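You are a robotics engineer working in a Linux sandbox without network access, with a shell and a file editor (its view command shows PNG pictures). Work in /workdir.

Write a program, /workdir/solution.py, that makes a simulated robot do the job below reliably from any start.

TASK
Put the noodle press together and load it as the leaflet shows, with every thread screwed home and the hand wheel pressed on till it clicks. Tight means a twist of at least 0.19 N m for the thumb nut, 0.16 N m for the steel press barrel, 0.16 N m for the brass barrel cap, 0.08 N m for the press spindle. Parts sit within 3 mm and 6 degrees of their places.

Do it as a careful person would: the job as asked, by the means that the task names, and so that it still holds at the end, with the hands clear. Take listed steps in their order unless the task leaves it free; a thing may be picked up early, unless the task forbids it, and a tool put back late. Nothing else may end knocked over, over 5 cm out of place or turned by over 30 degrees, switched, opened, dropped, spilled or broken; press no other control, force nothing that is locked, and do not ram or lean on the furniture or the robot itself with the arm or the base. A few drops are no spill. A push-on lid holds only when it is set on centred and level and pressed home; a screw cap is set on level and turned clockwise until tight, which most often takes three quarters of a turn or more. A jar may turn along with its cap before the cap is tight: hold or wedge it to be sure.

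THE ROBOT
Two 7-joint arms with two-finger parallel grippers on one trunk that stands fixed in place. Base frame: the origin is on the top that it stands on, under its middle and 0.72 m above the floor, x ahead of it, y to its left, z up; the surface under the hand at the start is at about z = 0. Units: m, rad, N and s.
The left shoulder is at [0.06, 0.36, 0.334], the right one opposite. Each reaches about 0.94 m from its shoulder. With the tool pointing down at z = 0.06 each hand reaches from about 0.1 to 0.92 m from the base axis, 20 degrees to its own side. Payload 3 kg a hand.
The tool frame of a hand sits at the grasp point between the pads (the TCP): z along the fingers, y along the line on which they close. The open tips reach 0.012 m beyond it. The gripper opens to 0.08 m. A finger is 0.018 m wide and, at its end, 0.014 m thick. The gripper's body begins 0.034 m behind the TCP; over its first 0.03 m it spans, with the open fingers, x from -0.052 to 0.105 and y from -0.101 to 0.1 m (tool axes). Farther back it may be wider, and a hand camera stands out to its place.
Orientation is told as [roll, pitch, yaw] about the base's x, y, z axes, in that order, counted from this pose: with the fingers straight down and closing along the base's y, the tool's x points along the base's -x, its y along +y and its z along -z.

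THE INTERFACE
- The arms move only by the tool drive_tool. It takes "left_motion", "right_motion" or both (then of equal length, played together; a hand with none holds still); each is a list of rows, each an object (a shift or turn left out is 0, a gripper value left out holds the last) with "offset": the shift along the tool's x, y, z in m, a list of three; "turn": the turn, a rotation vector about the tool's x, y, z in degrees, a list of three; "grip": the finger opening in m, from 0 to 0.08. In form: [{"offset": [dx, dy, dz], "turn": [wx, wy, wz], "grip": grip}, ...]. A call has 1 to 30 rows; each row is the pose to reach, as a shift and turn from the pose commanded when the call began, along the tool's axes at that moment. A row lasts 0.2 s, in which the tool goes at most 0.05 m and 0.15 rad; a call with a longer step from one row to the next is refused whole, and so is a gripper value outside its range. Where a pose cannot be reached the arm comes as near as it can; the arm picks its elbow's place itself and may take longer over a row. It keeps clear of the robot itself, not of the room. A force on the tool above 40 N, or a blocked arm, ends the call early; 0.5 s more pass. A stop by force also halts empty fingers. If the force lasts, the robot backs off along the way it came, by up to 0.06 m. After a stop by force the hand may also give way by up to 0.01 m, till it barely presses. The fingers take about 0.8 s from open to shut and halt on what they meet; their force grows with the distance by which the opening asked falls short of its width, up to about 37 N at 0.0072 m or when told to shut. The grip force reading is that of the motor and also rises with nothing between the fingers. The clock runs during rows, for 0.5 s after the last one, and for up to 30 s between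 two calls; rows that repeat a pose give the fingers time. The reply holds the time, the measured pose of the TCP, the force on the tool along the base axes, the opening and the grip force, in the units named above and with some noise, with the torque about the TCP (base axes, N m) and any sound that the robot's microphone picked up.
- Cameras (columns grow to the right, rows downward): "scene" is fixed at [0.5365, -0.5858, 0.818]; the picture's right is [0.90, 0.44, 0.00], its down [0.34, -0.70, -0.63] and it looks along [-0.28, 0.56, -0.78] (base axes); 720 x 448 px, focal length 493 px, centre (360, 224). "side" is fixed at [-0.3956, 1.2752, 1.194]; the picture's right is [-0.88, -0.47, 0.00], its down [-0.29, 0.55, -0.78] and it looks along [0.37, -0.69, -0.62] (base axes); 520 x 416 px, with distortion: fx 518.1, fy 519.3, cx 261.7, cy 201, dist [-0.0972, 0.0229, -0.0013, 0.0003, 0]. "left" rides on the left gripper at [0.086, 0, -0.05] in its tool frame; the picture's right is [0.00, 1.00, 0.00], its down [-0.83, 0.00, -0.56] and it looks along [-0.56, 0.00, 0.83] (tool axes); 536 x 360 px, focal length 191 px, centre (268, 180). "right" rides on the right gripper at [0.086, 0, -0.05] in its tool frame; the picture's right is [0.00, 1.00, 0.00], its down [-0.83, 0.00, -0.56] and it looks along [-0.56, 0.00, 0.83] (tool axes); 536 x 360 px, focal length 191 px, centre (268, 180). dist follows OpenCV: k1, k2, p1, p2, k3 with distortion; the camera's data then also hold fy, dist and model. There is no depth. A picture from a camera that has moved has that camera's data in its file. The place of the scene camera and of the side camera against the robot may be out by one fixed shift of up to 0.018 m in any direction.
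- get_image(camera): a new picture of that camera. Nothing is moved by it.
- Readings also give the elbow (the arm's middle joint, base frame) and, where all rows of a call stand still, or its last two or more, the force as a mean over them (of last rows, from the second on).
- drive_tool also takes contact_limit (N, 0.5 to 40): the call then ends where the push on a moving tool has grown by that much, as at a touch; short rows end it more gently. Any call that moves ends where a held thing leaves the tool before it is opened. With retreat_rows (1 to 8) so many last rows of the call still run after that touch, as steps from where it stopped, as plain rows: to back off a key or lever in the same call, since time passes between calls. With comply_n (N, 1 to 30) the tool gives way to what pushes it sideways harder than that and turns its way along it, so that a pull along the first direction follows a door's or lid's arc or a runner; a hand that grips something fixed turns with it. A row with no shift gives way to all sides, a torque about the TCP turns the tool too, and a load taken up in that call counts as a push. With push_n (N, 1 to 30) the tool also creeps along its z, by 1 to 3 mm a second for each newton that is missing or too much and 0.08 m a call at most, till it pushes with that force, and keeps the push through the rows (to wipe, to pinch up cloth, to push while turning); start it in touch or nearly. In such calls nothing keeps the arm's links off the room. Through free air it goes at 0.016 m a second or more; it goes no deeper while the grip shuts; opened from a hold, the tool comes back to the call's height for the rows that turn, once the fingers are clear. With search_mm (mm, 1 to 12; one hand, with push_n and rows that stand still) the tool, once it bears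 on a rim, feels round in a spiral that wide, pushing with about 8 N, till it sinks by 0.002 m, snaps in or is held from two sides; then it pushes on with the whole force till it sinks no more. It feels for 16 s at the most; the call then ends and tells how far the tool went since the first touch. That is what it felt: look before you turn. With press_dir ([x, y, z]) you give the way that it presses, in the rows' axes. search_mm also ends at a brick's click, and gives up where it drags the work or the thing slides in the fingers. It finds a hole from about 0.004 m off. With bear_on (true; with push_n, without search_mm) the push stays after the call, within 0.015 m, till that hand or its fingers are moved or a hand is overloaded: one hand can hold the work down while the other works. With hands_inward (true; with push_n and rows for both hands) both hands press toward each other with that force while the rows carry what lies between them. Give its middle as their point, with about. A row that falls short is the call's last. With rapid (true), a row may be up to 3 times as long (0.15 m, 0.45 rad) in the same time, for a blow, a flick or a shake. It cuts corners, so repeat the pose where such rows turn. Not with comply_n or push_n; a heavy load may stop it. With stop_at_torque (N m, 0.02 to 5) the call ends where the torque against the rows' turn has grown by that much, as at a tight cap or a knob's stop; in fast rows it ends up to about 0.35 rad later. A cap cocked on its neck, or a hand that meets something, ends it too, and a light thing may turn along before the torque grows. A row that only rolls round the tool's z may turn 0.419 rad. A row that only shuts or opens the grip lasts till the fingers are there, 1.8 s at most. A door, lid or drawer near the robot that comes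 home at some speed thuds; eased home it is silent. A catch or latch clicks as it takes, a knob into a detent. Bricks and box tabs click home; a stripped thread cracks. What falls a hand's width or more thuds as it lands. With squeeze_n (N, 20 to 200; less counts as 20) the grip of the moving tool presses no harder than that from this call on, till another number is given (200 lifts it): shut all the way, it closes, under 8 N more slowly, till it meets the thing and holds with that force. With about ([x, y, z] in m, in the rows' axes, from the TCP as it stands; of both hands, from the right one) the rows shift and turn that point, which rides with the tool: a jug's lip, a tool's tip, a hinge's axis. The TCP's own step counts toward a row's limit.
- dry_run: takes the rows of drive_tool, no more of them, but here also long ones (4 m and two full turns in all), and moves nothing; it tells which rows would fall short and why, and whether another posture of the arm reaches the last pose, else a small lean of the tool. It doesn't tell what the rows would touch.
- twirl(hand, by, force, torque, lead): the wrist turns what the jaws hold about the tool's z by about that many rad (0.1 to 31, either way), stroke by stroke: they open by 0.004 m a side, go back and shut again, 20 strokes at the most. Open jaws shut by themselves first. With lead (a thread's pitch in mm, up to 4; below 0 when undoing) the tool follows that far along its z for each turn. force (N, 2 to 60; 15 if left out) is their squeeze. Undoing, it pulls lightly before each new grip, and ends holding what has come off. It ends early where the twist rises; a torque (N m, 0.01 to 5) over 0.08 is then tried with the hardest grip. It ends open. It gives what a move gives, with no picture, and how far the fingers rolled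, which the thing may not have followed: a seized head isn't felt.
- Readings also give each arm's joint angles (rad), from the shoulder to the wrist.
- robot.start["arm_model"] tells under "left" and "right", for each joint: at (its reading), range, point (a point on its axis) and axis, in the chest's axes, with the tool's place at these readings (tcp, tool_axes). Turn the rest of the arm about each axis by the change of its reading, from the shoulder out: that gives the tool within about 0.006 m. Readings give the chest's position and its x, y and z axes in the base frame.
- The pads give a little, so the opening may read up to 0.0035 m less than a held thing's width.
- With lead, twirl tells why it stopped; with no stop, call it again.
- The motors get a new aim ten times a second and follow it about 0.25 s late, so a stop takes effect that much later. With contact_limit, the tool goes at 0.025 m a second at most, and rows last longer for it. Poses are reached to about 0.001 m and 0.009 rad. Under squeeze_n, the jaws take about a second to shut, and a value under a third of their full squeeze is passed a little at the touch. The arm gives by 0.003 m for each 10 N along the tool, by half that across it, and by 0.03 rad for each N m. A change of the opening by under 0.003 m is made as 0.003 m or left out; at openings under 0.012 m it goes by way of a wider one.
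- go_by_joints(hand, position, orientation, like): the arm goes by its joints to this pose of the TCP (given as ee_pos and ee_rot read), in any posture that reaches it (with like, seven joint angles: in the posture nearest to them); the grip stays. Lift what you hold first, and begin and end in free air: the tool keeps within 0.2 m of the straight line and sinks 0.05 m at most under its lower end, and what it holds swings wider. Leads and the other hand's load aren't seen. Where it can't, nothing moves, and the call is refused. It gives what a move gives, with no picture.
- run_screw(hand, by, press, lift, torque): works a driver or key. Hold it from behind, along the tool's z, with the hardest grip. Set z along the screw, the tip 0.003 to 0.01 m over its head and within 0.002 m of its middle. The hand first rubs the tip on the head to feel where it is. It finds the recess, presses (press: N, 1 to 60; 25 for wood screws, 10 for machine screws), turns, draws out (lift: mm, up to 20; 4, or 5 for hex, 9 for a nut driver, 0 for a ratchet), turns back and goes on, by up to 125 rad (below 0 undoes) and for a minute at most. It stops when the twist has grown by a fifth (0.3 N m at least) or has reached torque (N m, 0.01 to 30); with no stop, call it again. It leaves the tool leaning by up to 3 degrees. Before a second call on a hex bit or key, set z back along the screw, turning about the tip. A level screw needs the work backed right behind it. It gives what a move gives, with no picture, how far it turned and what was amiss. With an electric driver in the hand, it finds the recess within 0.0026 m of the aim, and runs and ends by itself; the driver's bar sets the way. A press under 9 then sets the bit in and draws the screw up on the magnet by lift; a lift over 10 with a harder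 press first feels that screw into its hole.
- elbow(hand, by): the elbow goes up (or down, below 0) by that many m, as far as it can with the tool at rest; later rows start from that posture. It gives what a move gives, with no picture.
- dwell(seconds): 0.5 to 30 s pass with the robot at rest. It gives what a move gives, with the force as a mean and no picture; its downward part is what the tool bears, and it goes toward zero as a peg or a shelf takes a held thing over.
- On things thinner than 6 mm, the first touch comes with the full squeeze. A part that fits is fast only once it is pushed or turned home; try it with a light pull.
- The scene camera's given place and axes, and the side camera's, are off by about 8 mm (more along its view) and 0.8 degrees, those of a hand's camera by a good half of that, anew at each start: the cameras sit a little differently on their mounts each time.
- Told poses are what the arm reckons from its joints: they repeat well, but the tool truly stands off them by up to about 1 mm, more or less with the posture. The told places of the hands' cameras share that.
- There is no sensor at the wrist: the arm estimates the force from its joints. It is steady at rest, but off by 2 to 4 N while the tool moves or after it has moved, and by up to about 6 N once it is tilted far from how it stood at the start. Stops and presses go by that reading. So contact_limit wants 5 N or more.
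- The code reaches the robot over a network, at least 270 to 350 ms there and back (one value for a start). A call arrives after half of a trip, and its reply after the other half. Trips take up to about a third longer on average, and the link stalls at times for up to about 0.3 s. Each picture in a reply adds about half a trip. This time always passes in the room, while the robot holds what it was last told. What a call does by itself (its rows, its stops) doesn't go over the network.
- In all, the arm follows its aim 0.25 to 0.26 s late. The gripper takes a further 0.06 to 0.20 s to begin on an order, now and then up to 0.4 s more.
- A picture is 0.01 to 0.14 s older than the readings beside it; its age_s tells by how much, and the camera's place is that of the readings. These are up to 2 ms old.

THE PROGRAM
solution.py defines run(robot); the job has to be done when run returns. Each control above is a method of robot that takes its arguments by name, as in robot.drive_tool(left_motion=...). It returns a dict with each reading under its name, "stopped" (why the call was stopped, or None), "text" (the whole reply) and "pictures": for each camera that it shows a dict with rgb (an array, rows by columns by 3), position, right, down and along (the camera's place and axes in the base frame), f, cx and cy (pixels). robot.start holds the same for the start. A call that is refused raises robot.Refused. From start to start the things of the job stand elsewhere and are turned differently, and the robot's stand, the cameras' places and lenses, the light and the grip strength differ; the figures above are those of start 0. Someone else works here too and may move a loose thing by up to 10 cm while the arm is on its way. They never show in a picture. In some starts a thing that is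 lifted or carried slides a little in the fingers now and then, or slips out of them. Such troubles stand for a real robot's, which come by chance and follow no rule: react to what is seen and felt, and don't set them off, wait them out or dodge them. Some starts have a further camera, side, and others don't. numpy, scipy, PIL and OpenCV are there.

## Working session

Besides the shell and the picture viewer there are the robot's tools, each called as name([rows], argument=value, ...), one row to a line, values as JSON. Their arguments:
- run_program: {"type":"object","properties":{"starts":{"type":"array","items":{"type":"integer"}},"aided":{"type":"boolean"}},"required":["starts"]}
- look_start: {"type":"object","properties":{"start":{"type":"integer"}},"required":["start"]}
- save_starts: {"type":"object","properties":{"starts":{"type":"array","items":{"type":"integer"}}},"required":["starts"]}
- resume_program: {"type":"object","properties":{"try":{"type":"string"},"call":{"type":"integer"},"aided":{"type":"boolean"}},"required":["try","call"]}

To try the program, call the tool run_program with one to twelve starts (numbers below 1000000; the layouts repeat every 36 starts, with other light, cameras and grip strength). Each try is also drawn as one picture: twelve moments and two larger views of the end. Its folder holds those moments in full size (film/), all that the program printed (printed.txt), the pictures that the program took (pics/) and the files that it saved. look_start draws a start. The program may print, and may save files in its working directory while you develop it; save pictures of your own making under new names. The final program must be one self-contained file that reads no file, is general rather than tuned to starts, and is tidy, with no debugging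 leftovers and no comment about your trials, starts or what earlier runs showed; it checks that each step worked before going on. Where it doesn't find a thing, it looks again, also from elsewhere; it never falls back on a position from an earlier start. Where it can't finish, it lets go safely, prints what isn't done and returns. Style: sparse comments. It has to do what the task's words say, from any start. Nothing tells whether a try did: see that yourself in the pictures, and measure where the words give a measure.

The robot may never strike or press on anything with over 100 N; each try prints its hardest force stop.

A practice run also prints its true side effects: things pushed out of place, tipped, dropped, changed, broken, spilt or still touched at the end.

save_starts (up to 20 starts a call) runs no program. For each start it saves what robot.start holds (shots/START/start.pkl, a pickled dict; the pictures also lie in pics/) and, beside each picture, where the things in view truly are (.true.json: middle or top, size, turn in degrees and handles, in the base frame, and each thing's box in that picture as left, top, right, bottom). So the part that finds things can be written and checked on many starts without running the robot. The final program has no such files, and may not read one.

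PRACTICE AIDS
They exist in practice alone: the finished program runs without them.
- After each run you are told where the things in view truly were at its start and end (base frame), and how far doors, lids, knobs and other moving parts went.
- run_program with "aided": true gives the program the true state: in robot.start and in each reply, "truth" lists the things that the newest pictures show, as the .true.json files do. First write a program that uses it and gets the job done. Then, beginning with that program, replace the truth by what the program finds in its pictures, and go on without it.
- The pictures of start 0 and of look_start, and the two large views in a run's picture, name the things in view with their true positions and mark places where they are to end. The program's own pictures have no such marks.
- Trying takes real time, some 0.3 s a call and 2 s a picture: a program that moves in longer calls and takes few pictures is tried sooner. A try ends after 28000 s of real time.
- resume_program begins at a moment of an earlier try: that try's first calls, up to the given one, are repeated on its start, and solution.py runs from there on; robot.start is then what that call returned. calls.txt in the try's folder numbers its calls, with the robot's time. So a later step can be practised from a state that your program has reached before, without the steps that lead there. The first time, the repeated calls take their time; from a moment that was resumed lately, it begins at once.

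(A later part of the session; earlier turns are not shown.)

```bash
cd /workdir && cat dev/vision.py dev/shapes.py
```

```text
class Lathe:
    """A turned solid from its outline of (radius, height) in mm; a single pair is only a drawn circle."""

    def __init__(self, *outline, at=(0, 0), smooth=()):
        self.outline, self.at = np.array(outline, float) / 1000, np.r_[at, 0] / 1000
        radius, height = self.outline.T
        self.low = self.at + [-radius.max(), -radius.max(), height.min()]
        self.high = self.at + [radius.max(), radius.max(), height.max()]
        self.section = np.zeros((int(np.ptp(height) / 2e-4) + 3, int(radius.max() / 2e-4) + 3), np.uint8)
        cv2.fillPoly(self.section, [np.round((self.outline - [0, height.min()]) / 2e-4 + [0, 1]).astype(np.int32)], 1)
        self.section = cv2.erode(self.section, np.ones((3, 3), np.uint8)) > 0
        points, tangents = [], []
        for i, (r, z) in enumerate(self.outline):
            if r > 0 and i not in smooth:
                a = np.linspace(0, 2 * np.pi, 4 * int(3 + r / 0.0019), endpoint=False)
                points.append(np.c_[r * np.cos(a), r * np.sin(a), 0 * a + z] + self.at)
                tangents.append(np.c_[-np.sin(a), np.cos(a), 0 * a])
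        self.creases = np.vstack(points), np.vstack(tangents)
        a = np.arange(16) * np.pi / 8
        self.skin = self.at + np.array([[r * np.cos(b), r * np.sin(b), z] for b in a
                                        for r, z in (self.outline + np.roll(self.outline, 1, 0)) / 2])

    def inside(self, points):
        row = np.round((points[..., 2] - self.low[2]) / 2e-4 + 1).astype(int)
        column = np.round(np.hypot(points[..., 0] - self.at[0], points[..., 1] - self.at[1]) / 2e-4).astype(int)
        return self.section[row.clip(0, len(self.section) - 1), column.clip(0, self.section.shape[1] - 1)]

    def edges(self, eye):
        out, eye = [self.creases], eye - self.at
        for (r0, z0), (r1, z1) in zip(self.outline, self.outline[1:]):
            if z1 - z0 > 0.0025 and r0 > 0:
                cosine = (r0 + (r1 - r0) / (z1 - z0) * (eye[2] - z0)) / max(np.hypot(eye[0], eye[1]), 1e-6)
                for a in np.arctan2(eye[1], eye[0]) + np.arccos(cosine) * np.array([-1, 1]) if abs(cosine) < 1 else ():
                    out.append(stroke(self.at + [r0 * np.cos(a), r0 * np.sin(a), z0],
                                      self.at + [r1 * np.cos(a), r1 * np.sin(a), z1]))
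        return [np.vstack(x) for x in zip(*out)]


class Block:
    """A box in mm from its half widths and heights, with a square hole of some half width from above."""

    def __init__(self, half, bottom, top, at=(0, 0), hole=0.0):
        self.at, self.hole = np.r_[at, 0] / 1000, hole / 1000
        self.low = self.at + np.r_[-half[0], -half[1], bottom] / 1000
        self.high = self.at + np.r_[half[0], half[1], top] / 1000
        lines = []
        for size in [half] + [(hole, hole)] * bool(hole):
            corners = np.array([[1, 1, 0], [-1, 1, 0], [-1, -1, 0], [1, -1, 0]]) * np.r_[size, 0] / 1000 + self.at
            for a, b in zip(corners, np.roll(corners, 1, 0)):
                lines.append(stroke(a + self.high[2] * UP, b + self.high[2] * UP))
                if size is half:
                    lines.append(stroke(a + self.low[2] * UP, b + self.low[2] * UP))
                    lines.append(stroke(a + self.low[2] * UP, a + self.high[2] * UP))
        self.creases = [np.vstack(x) for x in zip(*lines)]
        self.skin = 0.8 * self.creases[0][::4] * [1, 1, 0] + 0.2 * self.at + self.high[2] * UP

    def inside(self, points):
        within = ((points > self.low + 2e-4) & (points < self.high - 2e-4)).all(-1)
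        return within & (abs(points - self.at)[..., :2].max(-1) > self.hole + 2e-4) if self.hole else within

    def edges(self, eye):
        return self.creases


class Ramp:
    """A sheet in mm that rises along x from its front edge."""

    def __init__(self, half, depth, top):
        self.low, self.high = np.array([0, -half, 0]) / 1000, np.array([depth, half, top]) / 1000
        corners = np.array([[0, -half, 0], [0, half, 0], [depth, half, top], [depth, -half, top]]) / 1000
        self.creases = [np.vstack(x) for x in zip(*map(stroke, corners, np.roll(corners, 1, 0)))]
        self.skin = 0.98 * self.creases[0][::8] + 0.02 * corners.mean(0)

    def inside(self, points):
        return points[..., 2] < points[..., 0] * self.high[2] / self.high[0] - 5e-4

    def edges(self, eye):
        return self.creases


def stroke(a, b):
    count = int(np.linalg.norm(b - a) / 0.00243) + 1
    return a + (b - a) * (np.arange(count)[:, None] + 0.5) / count, np.tile(unit(b - a), (count, 1))


class Thing:
    """A shape at a pose; `free` holds the shifts and turns that a fit may give it, each as large as is likely."""

    def __init__(self, name, p, R=np.eye(3), shape=None):
        self.name, self.shape = name, shape or SHAPES[name]
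        self.p, self.R, self.sure = np.array(p, float), np.array(R, float), True
        self.free = ON_TABLE if name in ANGULAR or abs(self.R[2, 2]) < 0.99 else ON_TABLE[:2]

    yaw = property(lambda self: np.arctan2(self.R[1, 0], self.R[0, 0]))
    axis = property(lambda self: self.R[:, 2])
    middle = property(lambda self: self.at((self.shape[0].low + self.shape[0].high) / 2))

    def at(self, local):
        return self.p + np.asarray(local, float) @ self.R.T

    def cloud(self):
        return self.at(np.vstack([solid.creases[0] for solid in self.shape]))

    def blocks(self):
        if self.name == 'leaflet':
            slope = unit(self.R @ np.cross(self.shape[0].high * [1, 0, 1], [0, 1, 0]))
            return [prism(self.cloud(), self.yaw, np.r_[slope, slope @ self.p])]
        return [prism(self.at(solid.creases[0]), self.yaw) for solid in self.shape]

    def covers(self, other):
        return np.linalg.norm(self.middle - other.middle) < 0.3 and clearance(self.blocks(), other.middle[None], 0) < 0.002

    def moved(self, twist):
        self.p = self.p + twist[:3]
        self.R = Rotation.from_rotvec(twist[3:]).as_matrix() @ self.R

    def hides(self, points, eye):
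        points, eye = (points - self.p) @ self.R, (eye - self.p) @ self.R
        length = np.linalg.norm(eye - points, axis=1)
        rays = (eye - points) / length[:, None] + 1e-12
        hidden = np.zeros(len(points), bool)
        for solid in self.shape:
            a, b = (solid.low - points) / rays, (solid.high - points) / rays
            enter, leave = np.minimum(a, b).max(1).clip(3e-4), np.minimum(np.maximum(a, b).min(1), length)
            hit = np.flatnonzero((leave > enter) & ~hidden)
            steps = np.linspace(enter[hit], leave[hit], 40, axis=1)
            hidden[hit] = solid.inside(points[hit, None] + steps[..., None] * rays[hit, None]).any(1)
        return hidden

    def visible(self, eye, others=(), framed=None):
        edges = [solid.edges((eye - self.p) @ self.R) for solid in self.shape]
        points, tangents = (np.vstack(x) for x in zip(*edges))
        points, tangents = self.at(points), tangents @ self.R.T
        keep = framed(points) if framed else np.ones(len(points), bool)
        for thing in (self, *others):
            keep[keep] = ~thing.hides(points[keep], eye)
        return points[keep], tangents[keep]

    def colours(self, view, others=()):
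        """The logarithms of the colours that a view shows on the thing, against those of the table."""
        points = self.at(np.vstack([solid.skin for solid in self.shape]))
        points = points[view.shows(points)]
        for thing in (self, *view.fingers, *others):
            points = points[~thing.hides(points, view.eye)]
        pixels = np.round(view.project(points)).astype(int)
        return np.log((view.rgb[pixels[:, 1], pixels[:, 0]] + 10.0) / (view.lens.grey + 10))

    def outline(self, view, others=()):
        """Points on the edges that a view can see, with the edges' normals in the picture."""
        points, tangents = self.visible(view.eye, (*view.fingers, *others), view.shows)
        along = view.project(points + 1e-4 * tangents) - view.project(points)
        length = np.linalg.norm(along, axis=1)
        keep = length > 0.3e-4 * view.f / np.linalg.norm(points - view.eye, axis=1)
        return points[keep], (along[:, ::-1] * [-1, 1])[keep] / length[keep, None]


class Lens:
    """How a camera truly sits against its told place: a shift and a turn along the picture's axes."""

    def __init__(self):
        self.error, self.grey, self.tuned = np.zeros(6), np.ones(3), False


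class View:
    def __init__(self, picture, lens, mount=None, opening=0.08):
        self.rgb, self.lens = picture['rgb'], lens
        self.f, self.centre = picture['f'], np.array([picture['cx'], picture['cy']]) - 0.5
        self.told = np.array(picture['position'])
        self.told_axes = picture_axes(picture)
        self.fingers = ()
        if mount is not None:
            self.R = self.told_axes @ mount[1].T
            self.p = self.told - self.R @ mount[0]
            self.fingers = (Thing('fingers', self.p, self.R, finger_shape(opening * 1000)),)
        self.soft = cv2.GaussianBlur(np.sqrt(self.rgb.astype(np.float32) + 12), (0, 0), 0.7)
        gx, gy = (cv2.Sobel(self.soft, cv2.CV_32F, *order, scale=1 / 8) for order in ((1, 0), (0, 1)))
        power = (gx * gx + gy * gy).sum(2)
        self.noise = max(float(np.sqrt(np.percentile(power, 30))), 0.015)
        scale = cv2.dilate(power, np.ones((3, 3), np.uint8)) + (3 * self.noise + 0.03) ** 2
        grain = np.dstack([(gx * gx - gy * gy).sum(2) / scale, 2 * (gx * gy).sum(2) / scale])
        self.grain = cv2.GaussianBlur(grain, (0, 0), 0.5)

    eye = property(lambda self: self.told + self.told_axes @ self.lens.error[:3])
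    axes = property(lambda self: self.told_axes @ Rotation.from_rotvec(self.lens.error[3:]).as_matrix())

    def project(self, points):
        local = (points - self.eye) @ self.axes
        return self.centre + self.f * local[..., :2] / local[..., 2:].clip(1e-3)

    def shows(self, points, border=4):
        pixels = self.project(points)
        return ((pixels > border) & (pixels < np.array(self.rgb.shape[1::-1]) - 1 - border)).all(-1)

    def rays(self, pixels):
        rays = np.concatenate([(pixels - self.centre) / self.f, np.ones_like(pixels[..., :1])], -1) @ self.axes.T
        return rays / np.linalg.norm(rays, axis=-1, keepdims=True)

    def sharpness(self, z):
        """For each pixel, how finely it shows a level plane; 0 on the fingers and at the picture's rim."""
        rows, columns = self.rgb.shape[:2]
        rays = self.rays(np.dstack(np.meshgrid(np.arange(3.5, columns, 8), np.arange(3.5, rows, 8))))
        fine = rays[..., 2].clip(None, 0) ** 4 * (0.3 / max(self.eye[2] - z, 0.1)) ** 2 / (rays @ self.axes[:, 2])
        fine = cv2.resize(fine.astype(np.float32), (columns, rows))
        for hand in self.fingers:
            for solid in hand.shape:
                cv2.fillConvexPoly(fine, cv2.convexHull(self.project(hand.at(solid.creases[0])).astype(np.int32)), 0)
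        return cv2.erode(fine, np.ones((7, 7), np.uint8), borderValue=0)

    def plain(self):
        """1 where the picture shows bare table: no edges and the table's colour."""
        red, green, blue = cv2.split(np.log(self.soft ** 2 / (self.lens.grey + 12).astype(np.float32)))
        smooth = cv2.blur(cv2.magnitude(*cv2.split(self.grain)), (3, 3)) < 0.3
        return (smooth & (abs(red - green) < 0.12) & (abs(green - blue) < 0.15) & (green > -0.65)).astype(np.float32)

    def pixel_size(self, point):
        return (point - self.eye) @ self.axes[:, 2] / self.f

    def lens_levers(self, points, lever):
        return -np.c_[lever @ self.told_axes, np.cross(points - self.eye, lever) @ self.axes]

    def offsets(self, points, normals, reach):
        """How far along each normal the picture's nearest clear edge lies, and how clear it is."""
        steps = np.arange(-reach - 1.5, reach + 1.6, 0.5)
        pixels = self.project(points)[:, None] + steps[:, None] * normals[:, None]
        aside = (normals[:, ::-1] * [1, -1])[:, None]
        profile = sum(sample(self.soft, pixels + k * aside) for k in (-0.8, 0, 0.8)) / 3
        slope = np.linalg.norm(profile[:, 2:] - profile[:, :-2], axis=2)
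        before, here, after, steps = slope[:, :-2], slope[:, 1:-1], slope[:, 2:], steps[2:-2]
        clear = here ** 2 / (here ** 2 + (3 * self.noise + 0.05) ** 2)
        worth = ((here >= before) & (here > after)) * clear * here ** 0.3 * np.exp(-0.7 * (steps / reach) ** 2)
        rows, best = np.arange(len(points)), worth.argmax(1)
        a, b, c = before[rows, best], here[rows, best], after[rows, best]
        offset = steps[best] + 0.25 * ((a - c) / np.minimum(a - 2 * b + c, -1e-6)).clip(-1, 1)
        return offset, clear[rows, best] * (worth[rows, best] > 0)


def sample(image, pixels):
    pixels = np.asarray(pixels, np.float32)
    flat = pixels.reshape(len(pixels), -1, 2)
    values = cv2.remap(image, flat, None, cv2.INTER_LINEAR, borderMode=cv2.BORDER_REPLICATE)
    return values.reshape(pixels.shape[:-1] + image.shape[2:])


def finger_shape(opening):
    return [Block((24, 102), -60, -34)] + [
        Block((11, half), low, high, at=(0, s * (opening / 2 + middle))) for s in (-1, 1)
        for half, middle, low, high in ((8, 7, -10, 13.5), (10, 14, -24, -10), (14, 15, -45, -24))]


def pulls(thing, view, others, reach):
    """For each edge point: its pull in pixels, its weight, and how the picture moves along the normal with it."""
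    points, normals = thing.outline(view, others)
    if len(points) < 8:
        return None
    offset, weight = view.offsets(points, normals, reach)
    local = (points - view.eye) @ view.axes
    lever = np.c_[normals, -(normals * local[:, :2]).sum(1) / local[:, 2]] * view.f / local[:, 2:]
    return points, offset, weight, lever @ view.axes.T


def adjust(things, views, others=(), reaches=(3, 2, 1.5, 1.5), lenses=()):
    """Draws the things' edges onto those of the pictures, moving the things and the given lenses."""
    sizes = [len(thing.free) for thing in things] + [6] * len(lenses)
    slots = [slice(end - size, end) for size, end in zip(sizes, np.cumsum(sizes))]
    total = np.zeros(sum(sizes))
    for slot, lens in zip(slots[len(things):], lenses):
        total[slot] = lens.error / LENS_SPREAD
    for reach in reaches:
        rows, wanted, weights = [], [], []
        for view in views:
            for thing, slot in zip(things, slots):
                found = pulls(thing, view, [x for x in others if x is not thing], reach)
                if found is None:
                    continue
                points, offset, weight, lever = found
                row = np.zeros((len(points), len(total)))
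                row[:, slot] = np.c_[lever, np.cross(points - thing.p, lever)] @ thing.free.T
                if view.lens in lenses:
                    row[:, slots[len(things) + lenses.index(view.lens)]] = view.lens_levers(points, lever) * LENS_SPREAD
                rows.append(row), wanted.append(offset), weights.append(weight)
        if not rows:
            return
        rows, wanted, weights = np.vstack(rows), np.concatenate(wanted), np.concatenate(weights)
        step = np.zeros(len(total))
        for _ in range(6):
            weighted = rows.T * weights / (1 + ((rows @ step - wanted) / (0.3 * reach)) ** 2)
            step = np.linalg.solve(weighted @ rows + np.eye(len(total)), weighted @ wanted - total)
        total += step
        for thing, slot in zip(things, slots):
            thing.moved(step[slot] @ thing.free)
        for slot, lens in zip(slots[len(things):], lenses):
            lens.error = total[slot] * LENS_SPREAD


def agreement(thing, views, others=(), shifts=np.zeros((1, 3)), most=400):
    """How well the pictures' edges run along the thing's, for each of some shifts of it: about 0 to 0.8."""
    total, count = np.zeros(len(shifts)), 0
    for view in views:
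        points, normals = thing.outline(view, others)
        if len(points) < 8:
            continue
        keep = np.linspace(0, len(points) - 1, min(most, len(points))).astype(int)
        points, (nx, ny) = points[keep], normals[keep].T
        grain = sample(view.grain, view.project(points[:, None] + shifts))
        weight = len(normals) / view.pixel_size(thing.p)
        total += weight * np.einsum('nsk,nk->s', grain, np.c_[nx * nx - ny * ny, 2 * nx * ny]) / len(points)
        count += weight
    return total / max(count, 1e-9)


def grid(first, second, radius, step):
    a = np.arange(-int(radius / step), int(radius / step) + 1) * step
    u, v = (x.ravel() for x in np.meshgrid(a, a))
    keep = np.hypot(u, v) <= radius
    return u[keep, None] * first + v[keep, None] * second


def search(thing, views, radius, turns=(0.0,), others=()):
    """Slides and turns a thing over the table to where it fits best; gives the agreement there."""
    step = max(1.2 * min(view.pixel_size(thing.p) for view in views), radius / 25)
    shifts = grid(*np.eye(3)[:2], radius, step)
    R, best = thing.R, (-1.0, 0, thing.R)
    for angle in turns:
        thing.R = turn(2, angle) @ R
        score = agreement(thing, views, others, shifts, 120)
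        if score.max() > best[0]:
            best = score.max(), shifts[score.argmax()], thing.R
    thing.p, thing.R = thing.p + best[1], best[2]
    adjust([thing], views, others)
    return agreement(thing, views, others)[0]


ON_TABLE = np.array([[0.01, 0, 0, 0, 0, 0], [0, 0.01, 0, 0, 0, 0], [0, 0, 0, 0, 0, 0.2]])
LENS_SPREAD = np.array([0.004, 0.004, 0.005, 0.007, 0.007, 0.007])
ANGULAR = ('base', 'bridge', 'rack', 'leg', 'leaflet')
SPAN = 0.068
SHAPES = {
    'base': [Block((83, 50.5), 0, 10), Lathe((34.3, 10), (38.2, 10), (38.2, 13.2), (34.3, 13.2)),
             *(Block((11.3, 11.3), 10, 30, at=(x, 0), hole=7.3) for x in (-68, 68))],
    'leaflet': [Ramp(210, 218, 242)],
    'rack': [Block((75, 24), 0, 5), *(Block((13.8, 13.8), 5, 22, at=(x, 0), hole=9.1) for x in (-50, 0, 50))],
    'dish': [Lathe((0, 0), (33, 0), (44, 16), (44, 22), (41, 22), (41, 16.3), (30.6, 4.3), (0, 4.3))],
    'leg': [Block((7, 7), 0, 63), Lathe((0, 63), (4, 63), (4, 85.5), (0, 85.5))],
    'bridge': [Lathe((18, 0), (32, 0), (32, 9), (25.5, 9), (25.5, 19.5), (22.7, 19.5), (22.7, 9), (18, 9)),
               *(Block((27, 13), 0, 9, at=(x, 0)) for x in (-56, 56)), *(Lathe((4.4, 9), at=(x, 0)) for x in (-68, 68))],
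    'nut': [Lathe((3.8, 2.5), (13, 2.5), (13, 15), (3.8, 15), smooth=(0,))],
    'die': [Lathe((0, 0), (22, 0), (22, 7.5), (0, 7.5))],
    'ring': [Lathe((18.6, 0), (22, 0), (22, 7.5), (18.6, 7.5))],
    'barrel': [Lathe((18.5, 0), (29, 0), (29, 17.3), (22.6, 17.3), (22.6, 64), (19.9, 64), (18.5, 62.2), smooth=(0,))],
    'dough': [Lathe((0, 0), (16.9, 0), (16.9, 32.5), (0, 32.5))],
    'piston': [Lathe((0, 0), (18, 0), (18, 11.2), (7.9, 11.2), (7.9, 21.8), (0, 21.8))],
    'cap': [Lathe((6.3, 0), (27, 0), (27, 15.6), (11.9, 15.6), (11.9, 26), (7.1, 26), (6.3, 24.4), smooth=(0,))],
    'spindle': [Lathe((0, 0), (5.7, 0), (5.7, 36.3), (12.1, 36.3), (12.1, 47.8), (3.6, 47.8), (3.6, 59), (0, 59), smooth=(2, 5))],
    'wheel': [Lathe((0, 0), (26.3, 0), (26.3, 14.5), (8.2, 17), (0, 17))],
}
# How well a thing's edges usually show, and its colour against the table: log red/green, green/blue and brightness.
LOOKS = {'base': (0.38, 0, 0.01, 0.05), 'leaflet': (0.45, 0.04, 0.05, 0.17), 'rack': (0.35, 0.22, 0.28, -0.35),
         'dish': (0.5, -0.31, 0.48, -0.31), 'leg': (0.35, 0, 0, 0), 'bridge': (0.45, -0.29, -0.22, -0.35),
         'nut': (0.55, 0.23, 0.69, -0.28), 'die': (0.66, 0.22, 0.69, -0.23), 'ring': (0.57, 0.62, 0.05, -0.35),
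         'barrel': (0.4, 0, 0, -0.16), 'dough': (0.44, 0.03, 0.06, 0.45), 'piston': (0.46, 0.24, 0.32, -0.19),
         'cap': (0.53, 0.24, 0.77, -0.36), 'spindle': (0.27, 0, 0, -0.24), 'wheel': (0.5, 0.01, 0.19, -0.67)}
TURNS = {'leaflet': np.radians(np.arange(-10, 11)), 'base': np.arange(60) * np.pi / 60, 'rack': np.arange(60) * np.pi / 60,
         'bridge': np.arange(48) * np.pi / 48}
STANDING = ((0, 0),)
```

```bash
cd /workdir && cat dev/find.py dev/harness.py; ls tmp | head -100; ls runs/022_start0 runs/022_start0/film
```

```text
def features(view):
    spots, marks = cv2.SIFT_create(1200, contrastThreshold=0.025).detectAndCompute(view.rgb.mean(2).astype(np.uint8), None)
    if len(spots) < 2:
        return np.zeros((2, 2)), np.zeros((2, 128))
    return np.array([spot.pt for spot in spots]) - 0.25, np.sqrt(marks / marks.sum(1, keepdims=True))


def meeting(a, b, here, there):
    """By how many pixels the rays of two views miss each other, and how far from the nearer camera that is."""
    first, second, base = a.rays(here), b.rays(there), b.eye - a.eye
    normal = np.cross(first, second)
    square = (normal ** 2).sum(1) + 1e-9
    depths = [(np.cross(base, ray) * normal).sum(1) / square for ray in (second, first)]
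    return a.f * (normal @ base) / np.sqrt(square) / np.hypot(*depths), np.minimum(*depths)


def calibrate(views, lenses):
    """Finds how the cameras sit, from the spots that several views share."""
    pairs = []
    for (a, (here, first)), (b, (there, second)) in combinations([(view, features(view)) for view in views], 2):
        unlike = 1 - first @ second.T
        best, two = unlike.argmin(1), np.sort(unlike, 1)[:, :2]
        keep = (unlike.argmin(0)[best] == np.arange(len(best))) & (two[:, 0] < 0.65 * two[:, 1])
        here, there = here[keep], there[best[keep]]
        miss, depth = meeting(a, b, here, there)
        keep = (abs(miss) < 20) & (depth > 0.12) & (np.linalg.norm(here - there, axis=1) > 3)
        pairs.append((a, b, here[keep], there[keep]))

    def misses(errors):
        for lens, error in zip(lenses, errors.reshape(-1, 6)):
            lens.error = error * LENS_SPREAD
        return np.concatenate([meeting(*pair)[0] for pair in pairs])

    errors = np.zeros(6 * len(lenses))
    for scale in (8, 4, 2, 1, 0.6, 0.6):
        miss, step = misses(errors), 0 * errors
        slope = np.stack([misses(errors + 1e-3 * e) - miss for e in np.eye(len(errors))], 1) / 1e-3
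        for _ in range(5):
            weighted = slope.T / (scale ** 2 + (miss + slope @ step) ** 2)
            step = -np.linalg.solve(weighted @ slope + np.eye(len(errors)), weighted @ miss + errors)
        errors += step
    misses(errors)


class Chart:
    """What several views show of a part of the table, on a grid."""
    CELL, SLICE, BORDER = 0.002, 0.0037, 110

    def __init__(self, views, low, high):
        self.views, self.low = views, np.array(low[:2], float)
        self.shape = tuple(int(n) for n in (np.array(high[:2]) - self.low) / self.CELL)
        self.fields = {}
        self.weights = [view.sharpness(0.01) for view in views]

    def flat(self, view, image, z):
        """A view's image as it would lie on the level plane at some height."""
        plane = np.array([[0, self.CELL, self.low[0]], [self.CELL, 0, self.low[1]], [0, 0, z]]) - np.outer(view.eye, [0, 0, 1])
        camera = np.array([[view.f, 0, view.centre[0]], [0, view.f, view.centre[1]], [0, 0, 1]])
        return cv2.warpPerspective(image, camera @ view.axes.T @ plane, self.shape[::-1],
                                   flags=cv2.INTER_LINEAR | cv2.WARP_INVERSE_MAP)

    def field(self, level):
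        """The edges that the views agree on at one height: cosine and sine of their doubled angles, in 127ths."""
        if level not in self.fields:
            total, weights = np.zeros(self.shape, np.complex64), np.full(self.shape, 0.3, np.float32)
            for view, weight in zip(self.views, self.weights):
                soft, weight, clear = (self.flat(view, x, level * self.SLICE) for x in (view.soft, weight, cv2.magnitude(*cv2.split(view.grain))))
                gy, gx = (cv2.Sobel(soft, cv2.CV_32F, *order) for order in ((1, 0), (0, 1)))
                way = cv2.transform(gx * gx - gy * gy, np.ones((1, 3))) + 2j * cv2.transform(gx * gy, np.ones((1, 3)))
                total += way * (weight * clear / (abs(way) + 1e-6))
                weights += weight
            self.fields[level] = [np.pad((127 * cv2.GaussianBlur(x / weights, (0, 0), 0.6)).round().astype(np.int8), self.BORDER)
                                  for x in (total.real, total.imag)]
        return self.fields[level]

    def votes(self, thing, turns, stride):
        """How well a thing fits at each place of the grid, and at which of some turns."""
        points, tangents = [], []
        for a in np.arange(6) * np.pi / 3:
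            p, t = thing.visible(thing.p + [0.12 * np.cos(a), 0.12 * np.sin(a), 0.3])
            keep = (abs(t[:, 2]) < 0.8) & (p[:, 2] < (0.03 if thing.name == 'leaflet' else 0.07))
            points.append(p[keep] - thing.p * [1, 1, 0]), tangents.append(t[keep])
        picked = np.random.default_rng(0).permutation(sum(map(len, points)))[:140]
        points, tangents = np.vstack(points)[picked], np.vstack(tangents)[picked]
        best = which = np.full(np.zeros(self.shape)[::stride, ::stride].shape, -127.0 * len(points), np.float32)
        for angle in turns:
            cells = np.round(points @ turn(2, angle).T / [self.CELL, self.CELL, self.SLICE]).astype(int)
            double = (2 * (np.arctan2(tangents[:, 1], tangents[:, 0]) + angle) + np.pi).astype(np.float32)
            score = np.zeros_like(best)
            for (i, j, level), *factors in zip(cells + [self.BORDER, self.BORDER, 0], np.cos(double), np.sin(double)):
                for field, factor in zip(self.field(level), factors):
                    score += np.multiply(field[i:i + self.shape[0]:stride, j:j + self.shape[1]:stride], factor, dtype=np.float32)
            which, best = np.where(score > best, angle, which), np.maximum(score, best)
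        return best / (127 * len(points)), which

    def candidates(self, thing):
        """Likely poses of a thing that rests like this one, the best first."""
        turns = TURNS.get(thing.name, np.arange(36) * np.pi / 18 if abs(thing.axis[2]) < 0.99 else [0.0])
        stride = 2 if thing.name in TURNS else 1
        score, angle = self.votes(thing, turns, stride)
        window = np.ones((15, 101) if thing.name == 'leaflet' else (12 // stride + 1,) * 2, np.uint8)
        peaks = np.argwhere((score == cv2.dilate(score, window)) & (score > 0.06))
        for i, j in sorted(peaks, key=lambda peak: -score[tuple(peak)]):
            p = np.r_[self.low + self.CELL * stride * np.array([i, j]), thing.p[2]]
            yield Thing(thing.name, p, turn(2, angle[i, j]) @ thing.R)

    def find(self, name, known, rests=STANDING, count=1, near=None):
        """The things of a kind that show best, apart from known ones; those far from a given point count for less."""
        def far(thing):
            return 0 if near is None else max(np.linalg.norm(thing.p - near) - 0.45, 0)

        rough = []
        for tilt, z in rests:
            fresh = (x for x in self.candidates(Thing(name, [0, 0, z], turn(1, np.radians(tilt))))
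                     if far(x) < 0.2 and not any(other.covers(x) for other in known))
            for thing in islice(fresh, 60 if tilt else 10):
                views = self.views if name == 'leaflet' else facing(thing, self.views, 5)
                others = [x for x in known if np.linalg.norm(x.middle - thing.p) < 0.1 + 0.25 * (x.name == 'leaflet')]
                if name == 'leaflet':
                    slides = np.arange(-0.25, 0.25, 0.002)[:, None] * thing.R[:, 1]
                    thing.p += slides[agreement(thing, views, (), slides, 100).argmax()]
                if views:
                    rough.append((likeness(thing, views, others) - 2 * far(thing), thing, views, others))
        found = []
        for _, thing, views, others in sorted(rough, key=lambda x: -x[0])[:5 + count if rests == STANDING else 18]:
            lying = abs(thing.axis[2]) < 0.99
            search(thing, views, 0.004 + 0.005 * lying, np.arange(-4, 5) * 0.06 if lying else (0,), others)
            thing.score = likeness(thing, views, others) - 2 * far(thing)
            found.append(thing)
        out = []
        for thing in sorted(found, key=lambda x: -x.score):
            if thing.score > (0.6 if name == 'leaflet' else 0.5) and not any(other.covers(thing) for other in out):
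                out.append(thing)
        return out[:count]

    def clutter(self, known):
        """Blocks round whatever else stands on the table: the space through which no view shows bare table."""
        plain = [cv2.erode(view.plain(), np.ones((2, 2))) * (weight > 0) for view, weight in zip(self.views, self.weights)]
        standing, blocks = np.ones(self.shape, np.uint8), []
        for thing in known:
            outline = cv2.convexHull(((thing.cloud()[:, 1::-1] - self.low[::-1]) / self.CELL).astype(np.int32))
            cv2.polylines(cv2.fillConvexPoly(standing, outline, 0), [outline], True, 0, 13)
        for levels, top in (((0.005, 0.012), 0.035), ((0.022, 0.032, 0.042), 0.1)):
            for z in levels:
                standing &= sum(self.flat(view, mask, z) for view, mask in zip(self.views, plain)) < 0.9
            standing = cv2.morphologyEx(standing, cv2.MORPH_OPEN, np.ones((3, 3), np.uint8))
            for i, j in np.ndindex(*(n // 30 + 1 for n in self.shape)):
                cells = np.argwhere(standing[30 * i:30 * i + 30, 30 * j:30 * j + 30]) + [30 * i, 30 * j]
                if len(cells):
                    blocks.append(prism(np.c_[self.low + self.CELL * cells, np.full(len(cells), top)]))
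        return blocks


def facing(thing, views, count):
    """The nearest views that have a thing's middle in sight."""
    middle = thing.middle[None]
    views = [view for view in views if view.shows(middle, 12)[0] and not view.fingers[0].hides(middle, view.eye)[0]]
    return sorted(views, key=lambda view: np.linalg.norm(view.eye - middle))[:count]


def likeness(thing, views, others=()):
    """How well edges and colour match a thing at its pose: about 1 where it is, under a half where it is not."""
    colours = np.vstack([thing.colours(view, others) for view in views])
    if len(colours) < 5:
        return 0.0
    usual, *tint = LOOKS[thing.name]
    red, green, blue = np.median(colours, 0)
    off = ([red - green, green - blue, (red + green + blue) / 3] - np.array(tint)) / (0.3 * np.abs(tint) + [0.07, 0.1, 0.35])
    return agreement(thing, views, others)[0] / usual * np.exp(-0.15 * (off ** 2).sum())


# ---- dev harness (not part of the final program)
import pickle as _pk, sys as _sys, time as _tm, traceback as _tb
np.set_printoptions(precision=1, suppress=True, linewidth=220)
_LOG = open('log.txt', 'w')
_S = dict(n=0, truth={}, job=None, part=None, states=[])
_NAMES = {'leg': 'press leg', 'dish': 'green catch dish', 'bridge': 'blue press bridge', 'die': 'pierced brass die', 'ring': 'red seal ring',
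          'dough': 'rice dough plug', 'piston': 'wooden piston', 'nut': 'thumb nut', 'barrel': 'steel press barrel', 'cap': 'brass barrel cap',
          'spindle': 'press spindle', 'wheel': 'black hand wheel', 'rack': 'leg rack'}


def _log(*a):
    j = _S['job']
    _LOG.write('%4d %6.1f ' % (_S['n'], j.last['t'] if j else 0) + ' '.join(str(x) for x in a) + '\n'); _LOG.flush()


def _desc(t):
    s = '%s p%s yaw %.1f tilt %.1f' % (t.name, t.p * 1000, np.degrees(t.yaw), np.degrees(np.arccos(np.clip(t.axis[2], -1, 1))))
    c = [x for x in _S.get('seen', []) if x['name'] == _NAMES.get(t.name)]
    if c:
        x = min(c, key=lambda x: np.linalg.norm(np.array(x['centre']) - t.middle))
        s += ' TRUE c%s foot %.0f yaw %s tilt %s' % (np.array(x['centre']) * 1000, x['foot_top_z'][0] * 1000, x['yaw'], x.get('tilt'))
    return s


class _Spy:
    def __init__(s, r): s.r, s.start, s.Refused = r, r.start, r.Refused

    def __getattr__(s, name):
        def f(**k):
            _S['n'] += 1
            try:
                out = getattr(s.r, name)(**k)
            except s.Refused as e:
                _log(name, 'REFUSED', e); raise
            if out.get('truth'): _S['seen'] = out['truth']['things'] if isinstance(out['truth'], dict) else out['truth']
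            if name == 'get_image':
                _S['pic'] = _S.get('pic', -1) + 1
            elif name == 'dry_run':
                if 'every row is in reach' not in out['text']: _log('  dry', out['text'][:260].replace('\n', ' '))
            else:
                h = k.get('hand') or ('left' if 'left_motion' in k else 'right')
                who = [x.name for x in _tb.extract_stack()[:-1] if x.name not in ('call', 'play', 'drive', 'line', 'move', '<genexpr>')][-1]
                extra = ' '.join(x for x in out['text'].split('\n') if x.startswith(('heard', 'stopped', 'note')) or 'short' in x or 'rolled' in x)
                _log('  ', who, h[0], np.array(out[h + '_ee_pos']) * 1000, np.round(np.degrees(out[h + '_ee_rot'])), 'F', np.array(out[h + '_wrist_force']), 'open %.1f %.0fN' % (out[h + '_opening'] * 1000, out[h + '_gripper_force']),
                     'q', np.array(out[h + '_joint angles']) if who == 'travel' else '', {a: b for a, b in k.items() if 'motion' not in a and a != 'hand'} or '', extra[:300] or out['stopped'] or '')
            return out
        return f


def _wrap(cls, name, before=None, after=None):
    old = getattr(cls, name)

    def new(self, *a, **k):
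        if before: before(self, *a, **k)
        r = old(self, *a, **k)
        if after: after(self, r, *a, **k)
        return r
    setattr(cls, name, new)


def _state(j, tag, views=()):
    _S['states'].append(dict(tag=tag, n=_S['n'], things=[(t.name, t.p.copy(), t.R.copy()) for t in j.things], seen=_S.get('seen'),
                             views=[(v.n, v.side, v.open) for v in views], room=j.room if tag == 'explore' else None,
                             arms={a.side: dict(error=a.lens.error.copy(), grey=a.lens.grey, mount=a.mount, shift=a.shift, skew=a.skew, hold=a.hold, held=a.held and a.held.name) for a in j.arms}))
    if len(_S['states']) % 10 == 0: _pk.dump(_S['states'], open('states.pkl', 'wb'))


def _tag(j, v, arm):
    v.n, v.side, v.open = _S['pic'], arm.side, arm.opening


_wrap(Bench, 'look', after=_tag)
_wrap(Bench, 'explore', after=lambda j, r: (_state(j, 'explore'), [_log('found', _desc(t), '%.2f' % t.score) for t in j.things], _log('lens', [a.lens.error * 1000 for a in j.arms])))
_wrap(Bench, 'tune', after=lambda j, r, arm: _log('tuned', arm.side, arm.lens.error * 1000, _desc(j.named('base'))))
_wrap(Bench, 'refit', before=lambda j, t, views, *a, **k: _state(j, 'refit ' + t.name, views), after=lambda j, r, t, views, *a, **k: _log('refit %.2f' % r, _desc(t), 'views', [v.n for v in views]))
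_wrap(Bench, 'hunt', before=lambda j, t: _log('HUNT', _desc(t)), after=lambda j, r, t: _log('hunted', _desc(t)))
_wrap(Job, 'feel', before=lambda j, arm, view: (_state(j, 'feel', [view]), _S.update(h=arm.hold)),
      after=lambda j, r, arm, view: _log('feel %.2f' % r, 'moved', (arm.hold[0] - _S['h'][0]) * 1000, Rotation.from_matrix(arm.hold[1] @ _S['h'][1].T).as_rotvec(degrees=True), _desc(arm.held), 'view', view.n))
_wrap(Job, 'take', before=lambda j, t, **k: _log('TAKE', _desc(t)), after=lambda j, r, t, **k: _log('took with', j.active.side, 'goal', j.goal.p * 1000, 'hold', j.active.hold[0] * 1000))
_wrap(Job, 'fasten', before=lambda j, t: _log('FASTEN', _desc(t), np.array(j.offset(t)) * 1000))
_wrap(Job, 'build', before=lambda j, *a: _log('=== BUILD', a, 'cpu %.0f' % _tm.process_time()))
_line = Arm.line


def _newline(a, p=None, R=None, *x, **k):
    r = _line(a, p, R, *x, **k)
    if p is not None: _LOG.write('                 miss %s %.1f mrad\n' % ((a.p - p) * 1000, 0 if R is None else angle_between(a.R, R) * 1000))
    return r


Arm.line = _newline
_print = print


def print(*a):
    _log('!!!', *a); _print('%d' % _S['n'], *[str(x)[:110] for x in a])


_init = Bench.__init__


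def _newinit(self, robot):
    _init(self, robot); _S['job'] = self


Bench.__init__ = _newinit
_run = run


def run(robot):
    try:
        _run(_Spy(robot))
    except Exception:
        _log(_tb.format_exc()); _print(_tb.format_exc()[-600:])
    _pk.dump(_S['states'], open('states.pkl', 'wb'))
    import resource
    _print('t %.0f cpu %.0f rss %d' % (_S['job'].last['t'], _tm.process_time(), resource.getrusage(0).ru_maxrss / 1000))
T.pkl
a.png
cal.pkl
cal_012_start36.pkl
cal_012_start37.pkl
cal_012_start38.pkl
cal_012_start39.pkl
cal_012_start40.pkl
cal_012_start41.pkl
cal_012_start42.pkl
cal_012_start43.pkl
cal_012_start44.pkl
cal_012_start45.pkl
cal_012_start46.pkl
cal_012_start47.pkl
cal_018_start48.pkl
cal_018_start49.pkl
cal_018_start50.pkl
cal_018_start51.pkl
cal_018_start52.pkl
cal_018_start53.pkl
cal_018_start54.pkl
cal_018_start55.pkl
cal_018_start56.pkl
cal_018_start57.pkl
cal_018_start58.pkl
cal_018_start59.pkl
cal_019_start60.pkl
cal_019_start61.pkl
cal_019_start62.pkl
cal_019_start63.pkl
cal_019_start64.pkl
cal_019_start65.pkl
cal_019_start66.pkl
cal_019_start67.pkl
cal_019_start68.pkl
cal_019_start69.pkl
cal_019_start70.pkl
cal_019_start71.pkl
cand36.pkl
cand37.pkl
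dryrows.pkl
dv.py
lay.png
lay.py
leaf0.png
lens0.pkl
lg.sh
m0.png
m1.png
m1.py
m2.png
m2.py
m3.py
m4.py
mock.py
mont.py
o1
o1.txt
o2
o2.txt
plot.py
q1.py
q10.py
q2.py
q3.py
q4.py
q5.py
q6.py
q7.py
q8.py
q9.py
r1.py
r2.py
r3.py
r4.py
r5.py
s1.py
s2.py
s3.py
s4.py
shots.pkl
start.pkl
state_cap.pkl
state_dough.pkl
state_piston.pkl
state_relay.pkl
state_spindle.pkl
state_spindle_home.pkl
state_spindle_in.pkl
state_survey.pkl
state_wheel.pkl
state_wheel_on.pkl
t1.py
t2.py
t3.py
t5.py
u1.py
u10.py
u11.py
runs/022_start0:
calls.txt
film
film.png
log.txt
pics
printed.txt
solution.py
states.pkl

runs/022_start0/film:
00_0s.png
01_36s.png
02_73s.png
03_130s.png
04_181s.png
05_250s.png
06_391s.png
07_677s.png
08_996s.png
09_1209s.png
10_1412s.png
11_1622s.png
```

```bash
cd /workdir && sed -i "s/'move', '<genexpr>')/'move', '<genexpr>', '_newline', 'f')/" dev/harness.py && awk '{n=$1+0; if (n>=535 && n<=600) print}' runs/022_start0/log.txt | sed -e 's/  */ /g' | grep -v " roll " | cut -c1-220
```

```text
 539 1267.2 _newline r [315.7 48.7 139.9] [-0. 0. 76.] F [0.3 0. 0.2] open 42.3 37N q 
 539 1268.3 feel 0.60 moved [-0. -0. -0.] [0. 0. 0.] die p[315.9 49.3 124. ] yaw 60.8 tilt 0.3 TRUE c[315. 49. 128.] foot 124 yaw 140.0 tilt 0 view 104
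 539 1268.3 refit 0.75 bridge p[315.8 48.5 74.9] yaw 90.5 tilt 0.5 TRUE c[315. 49. 84.] foot 74 yaw 91.0 tilt 0 views [104, 105]
 540 1268.3 _newline r [316.1 48.7 112.2] [-0. 0. 75.] F [-0.1 0.2 -0.5] open 42.3 36N q 
 541 1270.1 _newline r [315.4 49.8 106.6] [ 0. 0. 76.] F [-0.9 0.5 -0.1] open 42.3 37N q {'contact_limit': 6} 
 542 1271.7 grip r [315.5 49.6 106.6] [ 0. -0. 76.] F [-0.4 0.4 0.2] open 53.4 0N q 
 543 1272.9 _newline r [315.3 49.3 136.1] [ 0. -0. 76.] F [ 0.8 -0.5 -0.4] open 53.4 0N q 
 544 1274.1 _newline r [315.7 49.5 160.8] [ 0. -0. 76.] F [-0.4 0.5 0.4] open 80.0 0N q 
 545 1275.6 _newline r [315.6 49.5 160.7] [ 0. -0. 76.] F [-0.4 0.5 0.4] open 80.0 0N q 
 550 1281.9 _newline r [315.3 49.7 161. ] [ 0. -0. 76.] F [ 0.3 -1.1 1. ] open 80.0 0N q 
 550 1282.9 refit 1.12 bridge p[315.7 48.4 74.7] yaw 90.5 tilt 0.5 TRUE c[315. 49. 84.] foot 74 yaw 91.0 tilt 0 views [106, 107]
 550 1282.9 refit 1.13 die p[315.6 49. 84.7] yaw 60.7 tilt 0.2 TRUE c[315. 50. 88.] foot 84 yaw 140.0 tilt 0 views [106, 107]
 550 1282.9 === BUILD ('ring', 0) cpu 43
 550 1282.9 TAKE ring p[ 177.6 -137.5 0. ] yaw 0.0 tilt 0.0 TRUE c[ 177. -137. 4.] foot 0 yaw 112.0 tilt 0
 552 1282.9 travel r [ 433.6 -619.8 274.6] [0. 0. 7.] F [-0.3 -0.3 0.8] open 80.0 0N q [ 0.7 -0.6 -1.2 2.4 -0.6 1.1 -0.3] 
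 553 1289.1 travel r [ 354.5 -696. 294.1] [ 0. -0. -3.] F [ 0.4 -0.3 -0.1] open 80.0 0N q [ 0.4 -0.7 -1.2 2.4 -0.7 1.1 -0.3] 
 555 1290.5 travel l [428.8 19.5 166.9] [ -0. 0. -98.] F [ 0.3 -0.3 -0.1] open 80.0 0N q [ 0.2 0.1 0.5 2.4 -0.1 0.6 -0.9] 
 556 1296.5 travel l [ 175.9 -137.8 114.4] [ 0. 0. -135.] F [-0.4 1.7 1.7] open 80.0 0N q [ 0.6 0.4 0.7 2.3 -0.4 0.6 -0.7] 
 557 1298.9 travel l [ 177.6 -139.1 64.7] [ -0. -0. -135.] F [-0.5 0.2 1.5] open 80.0 0N q [ 0.7 0.5 0.5 2.3 -0.6 0.5 -0.6] 
 558 1300.1 _newline l [ 177.7 -138.9 64.8] [ -0. -0. -135.] F [-0.4 0.3 1.4] open 80.0 0N q 
 563 1306.3 _newline l [ 177.7 -138.9 64.4] [ 0. 0. -135.] F [-0.4 0.8 1.2] open 80.0 0N q 
 563 1307.3 refit 0.85 ring p[ 177.9 -136.8 -0.1] yaw 0.0 tilt 0.0 TRUE c[ 177. -137. 4.] foot 0 yaw 112.0 tilt 0 views [108, 109]
 564 1307.3 grip l [ 177.7 -138.9 64.5] [ 0. 0. -135.] F [-0.5 0.9 1.1] open 55.1 0N q 
 565 1308.7 _newline l [ 177.2 -138.5 33.9] [ -0. -0. -135.] F [-0.2 0.9 1.2] open 55.1 0N q 
 566 1310.5 _newline l [ 177.8 -137.4 15.6] [ 0. -0. -135.] F [1.1 1.1 1.4] open 55.1 0N q {'contact_limit': 9} 
 567 1312.3 grip l [ 177. -137.8 15.5] [ 0. 0. -135.] F [ 0.9 -0.3 1.7] open 42.3 1N q {'squeeze_n': 200} 
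 568 1313.8 _newline l [ 177.5 -138. 60. ] [ 0. 0. -135.] F [-0.1 0.5 0.2] open 42.0 0N q 
 569 1315.3 !!! seal ring: it is not in the fingers
 569 1315.3 HUNT ring p[ 178.2 -136.7 0. ] yaw -0.0 tilt 0.1 TRUE c[ 173. -131. 4.] foot 0 yaw 109.0 tilt 0
 571 1315.3 travel l [ 72.8 -80.7 240.5] [ 0. 26. -28.] F [ 1.2 0.2 -0.1] open 80.0 0N q [ 0.7 -0. 0.7 2.3 0.4 1.2 0.7] 
 572 1320.6 _newline l [ 73. -80.7 240.2] [ 0. 26. -28.] F [0.9 0.1 0.2] open 80.0 0N q 
 575 1321.8 travel l [ 204.5 -123.8 239.7] [ 0. -0. -152.] F [-0.6 0.4 0.9] open 80.0 0N q [ 0.7 -0. 0.6 2.3 0. 0.8 -1.4] 
 576 1327.5 _newline l [ 204.3 -123.8 239.7] [ 0. -0. -152.] F [-0.9 0. 1.3] open 80.0 0N q 
 579 1328.7 travel l [225.4 -49.3 241.2] [ -0. 0. -118.] F [-0.3 -1.4 1.5] open 80.0 0N q [ 0.6 -0.2 0.6 2.5 0.2 0.8 -1. ] 
 580 1331.6 _newline l [225.5 -49.4 241. ] [ -0. 0. -118.] F [ 0. -1.4 1.5] open 80.0 0N q 
 581 1332.8 hunted ring p[ 174.5 -130.6 0. ] yaw 0.0 tilt 0.0 TRUE c[ 173. -131. 4.] foot 0 yaw 109.0 tilt 0
 581 1332.8 TAKE ring p[ 174.5 -130.6 0. ] yaw 0.0 tilt 0.0 TRUE c[ 173. -131. 4.] foot 0 yaw 109.0 tilt 0
 583 1332.8 travel l [ 174.5 -131.6 64.2] [ 0. 1. -150.] F [-0.4 0.7 1.6] open 80.0 0N q [ 0.8 0.4 0.5 2.3 -0.5 0.4 -0.9] 
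 584 1336.0 _newline l [ 174.4 -131.4 64.2] [ 0. 1. -150.] F [-0.4 0.6 1.4] open 80.0 0N q 
 589 1342.2 _newline l [ 174.5 -131.8 64.3] [ 1. 1. -150.] F [-0.9 -0.2 1.4] open 80.0 0N q 
 589 1343.2 refit 0.86 ring p[ 174.1 -130.6 -0.2] yaw 0.0 tilt 0.0 TRUE c[ 173. -131. 4.] foot 0 yaw 109.0 tilt 0 views [114, 115]
 590 1343.2 grip l [ 174.5 -131.8 64.3] [ 1. 1. -150.] F [-1. -0.3 1.5] open 55.1 0N q 
 591 1344.5 _newline l [ 174. -130.7 33.9] [ -0. 0. -150.] F [-0.2 0.6 1.5] open 55.1 0N q 
 592 1345.5 _newline l [ 174.5 -132.1 15.1] [ -0. 0. -150.] F [-0.4 -1.2 3. ] open 55.1 0N q {'contact_limit': 9} 
 593 1347.3 grip l [ 174.4 -132.1 15.1] [ 0. 0. -150.] F [ 0. -0.2 2.8] open 42.0 1N q {'squeeze_n': 200} 
 594 1348.5 _newline l [ 174.2 -131.9 59.7] [ 0. 0. -150.] F [ 0.5 -0.2 -0.2] open 42.3 0N q 
 595 1350.1 feel 0.65 moved [-1.9 0. 4.9] [-0. -1.7 -0. ] ring p[ 172.5 -132. 39.7] yaw -0.0 tilt 1.7 TRUE c[ 173. -132. 43.] foot 39 yaw 109.0 tilt 0 view 116
 595 1350.1 took with left goal [315.9 48.4 92.7] hold [-2.2 0. 20.1]
 597 1350.1 travel l [ 173.8 -131.8 84.5] [ -0. 0. -150.] F [0.6 0.6 0.1] open 42.0 0N q [ 0.7 0.4 0.6 2.4 -0.5 0.5 -0.9] 
 598 1352.0 travel l [316.8 47.4 193.9] [ -0. 2. -74.] F [-1.2 0.5 1.4] open 42.0 0N q [ 0.4 -0.2 0.5 2.7 0.1 0.7 -0.5] 
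 599 1355.3 travel l [314.8 49.1 145. ] [ 0. 2. -74.] F [ 0. -0.9 1.8] open 42.0 0N q [ 0.4 -0.1 0.5 2.7 0. 0.5 -0.4] 
 600 1356.6 _newline l [314.8 49.1 145. ] [ 0. 2. -74.] F [-0.1 -1. 1.8] open 42.0 0N q 
```

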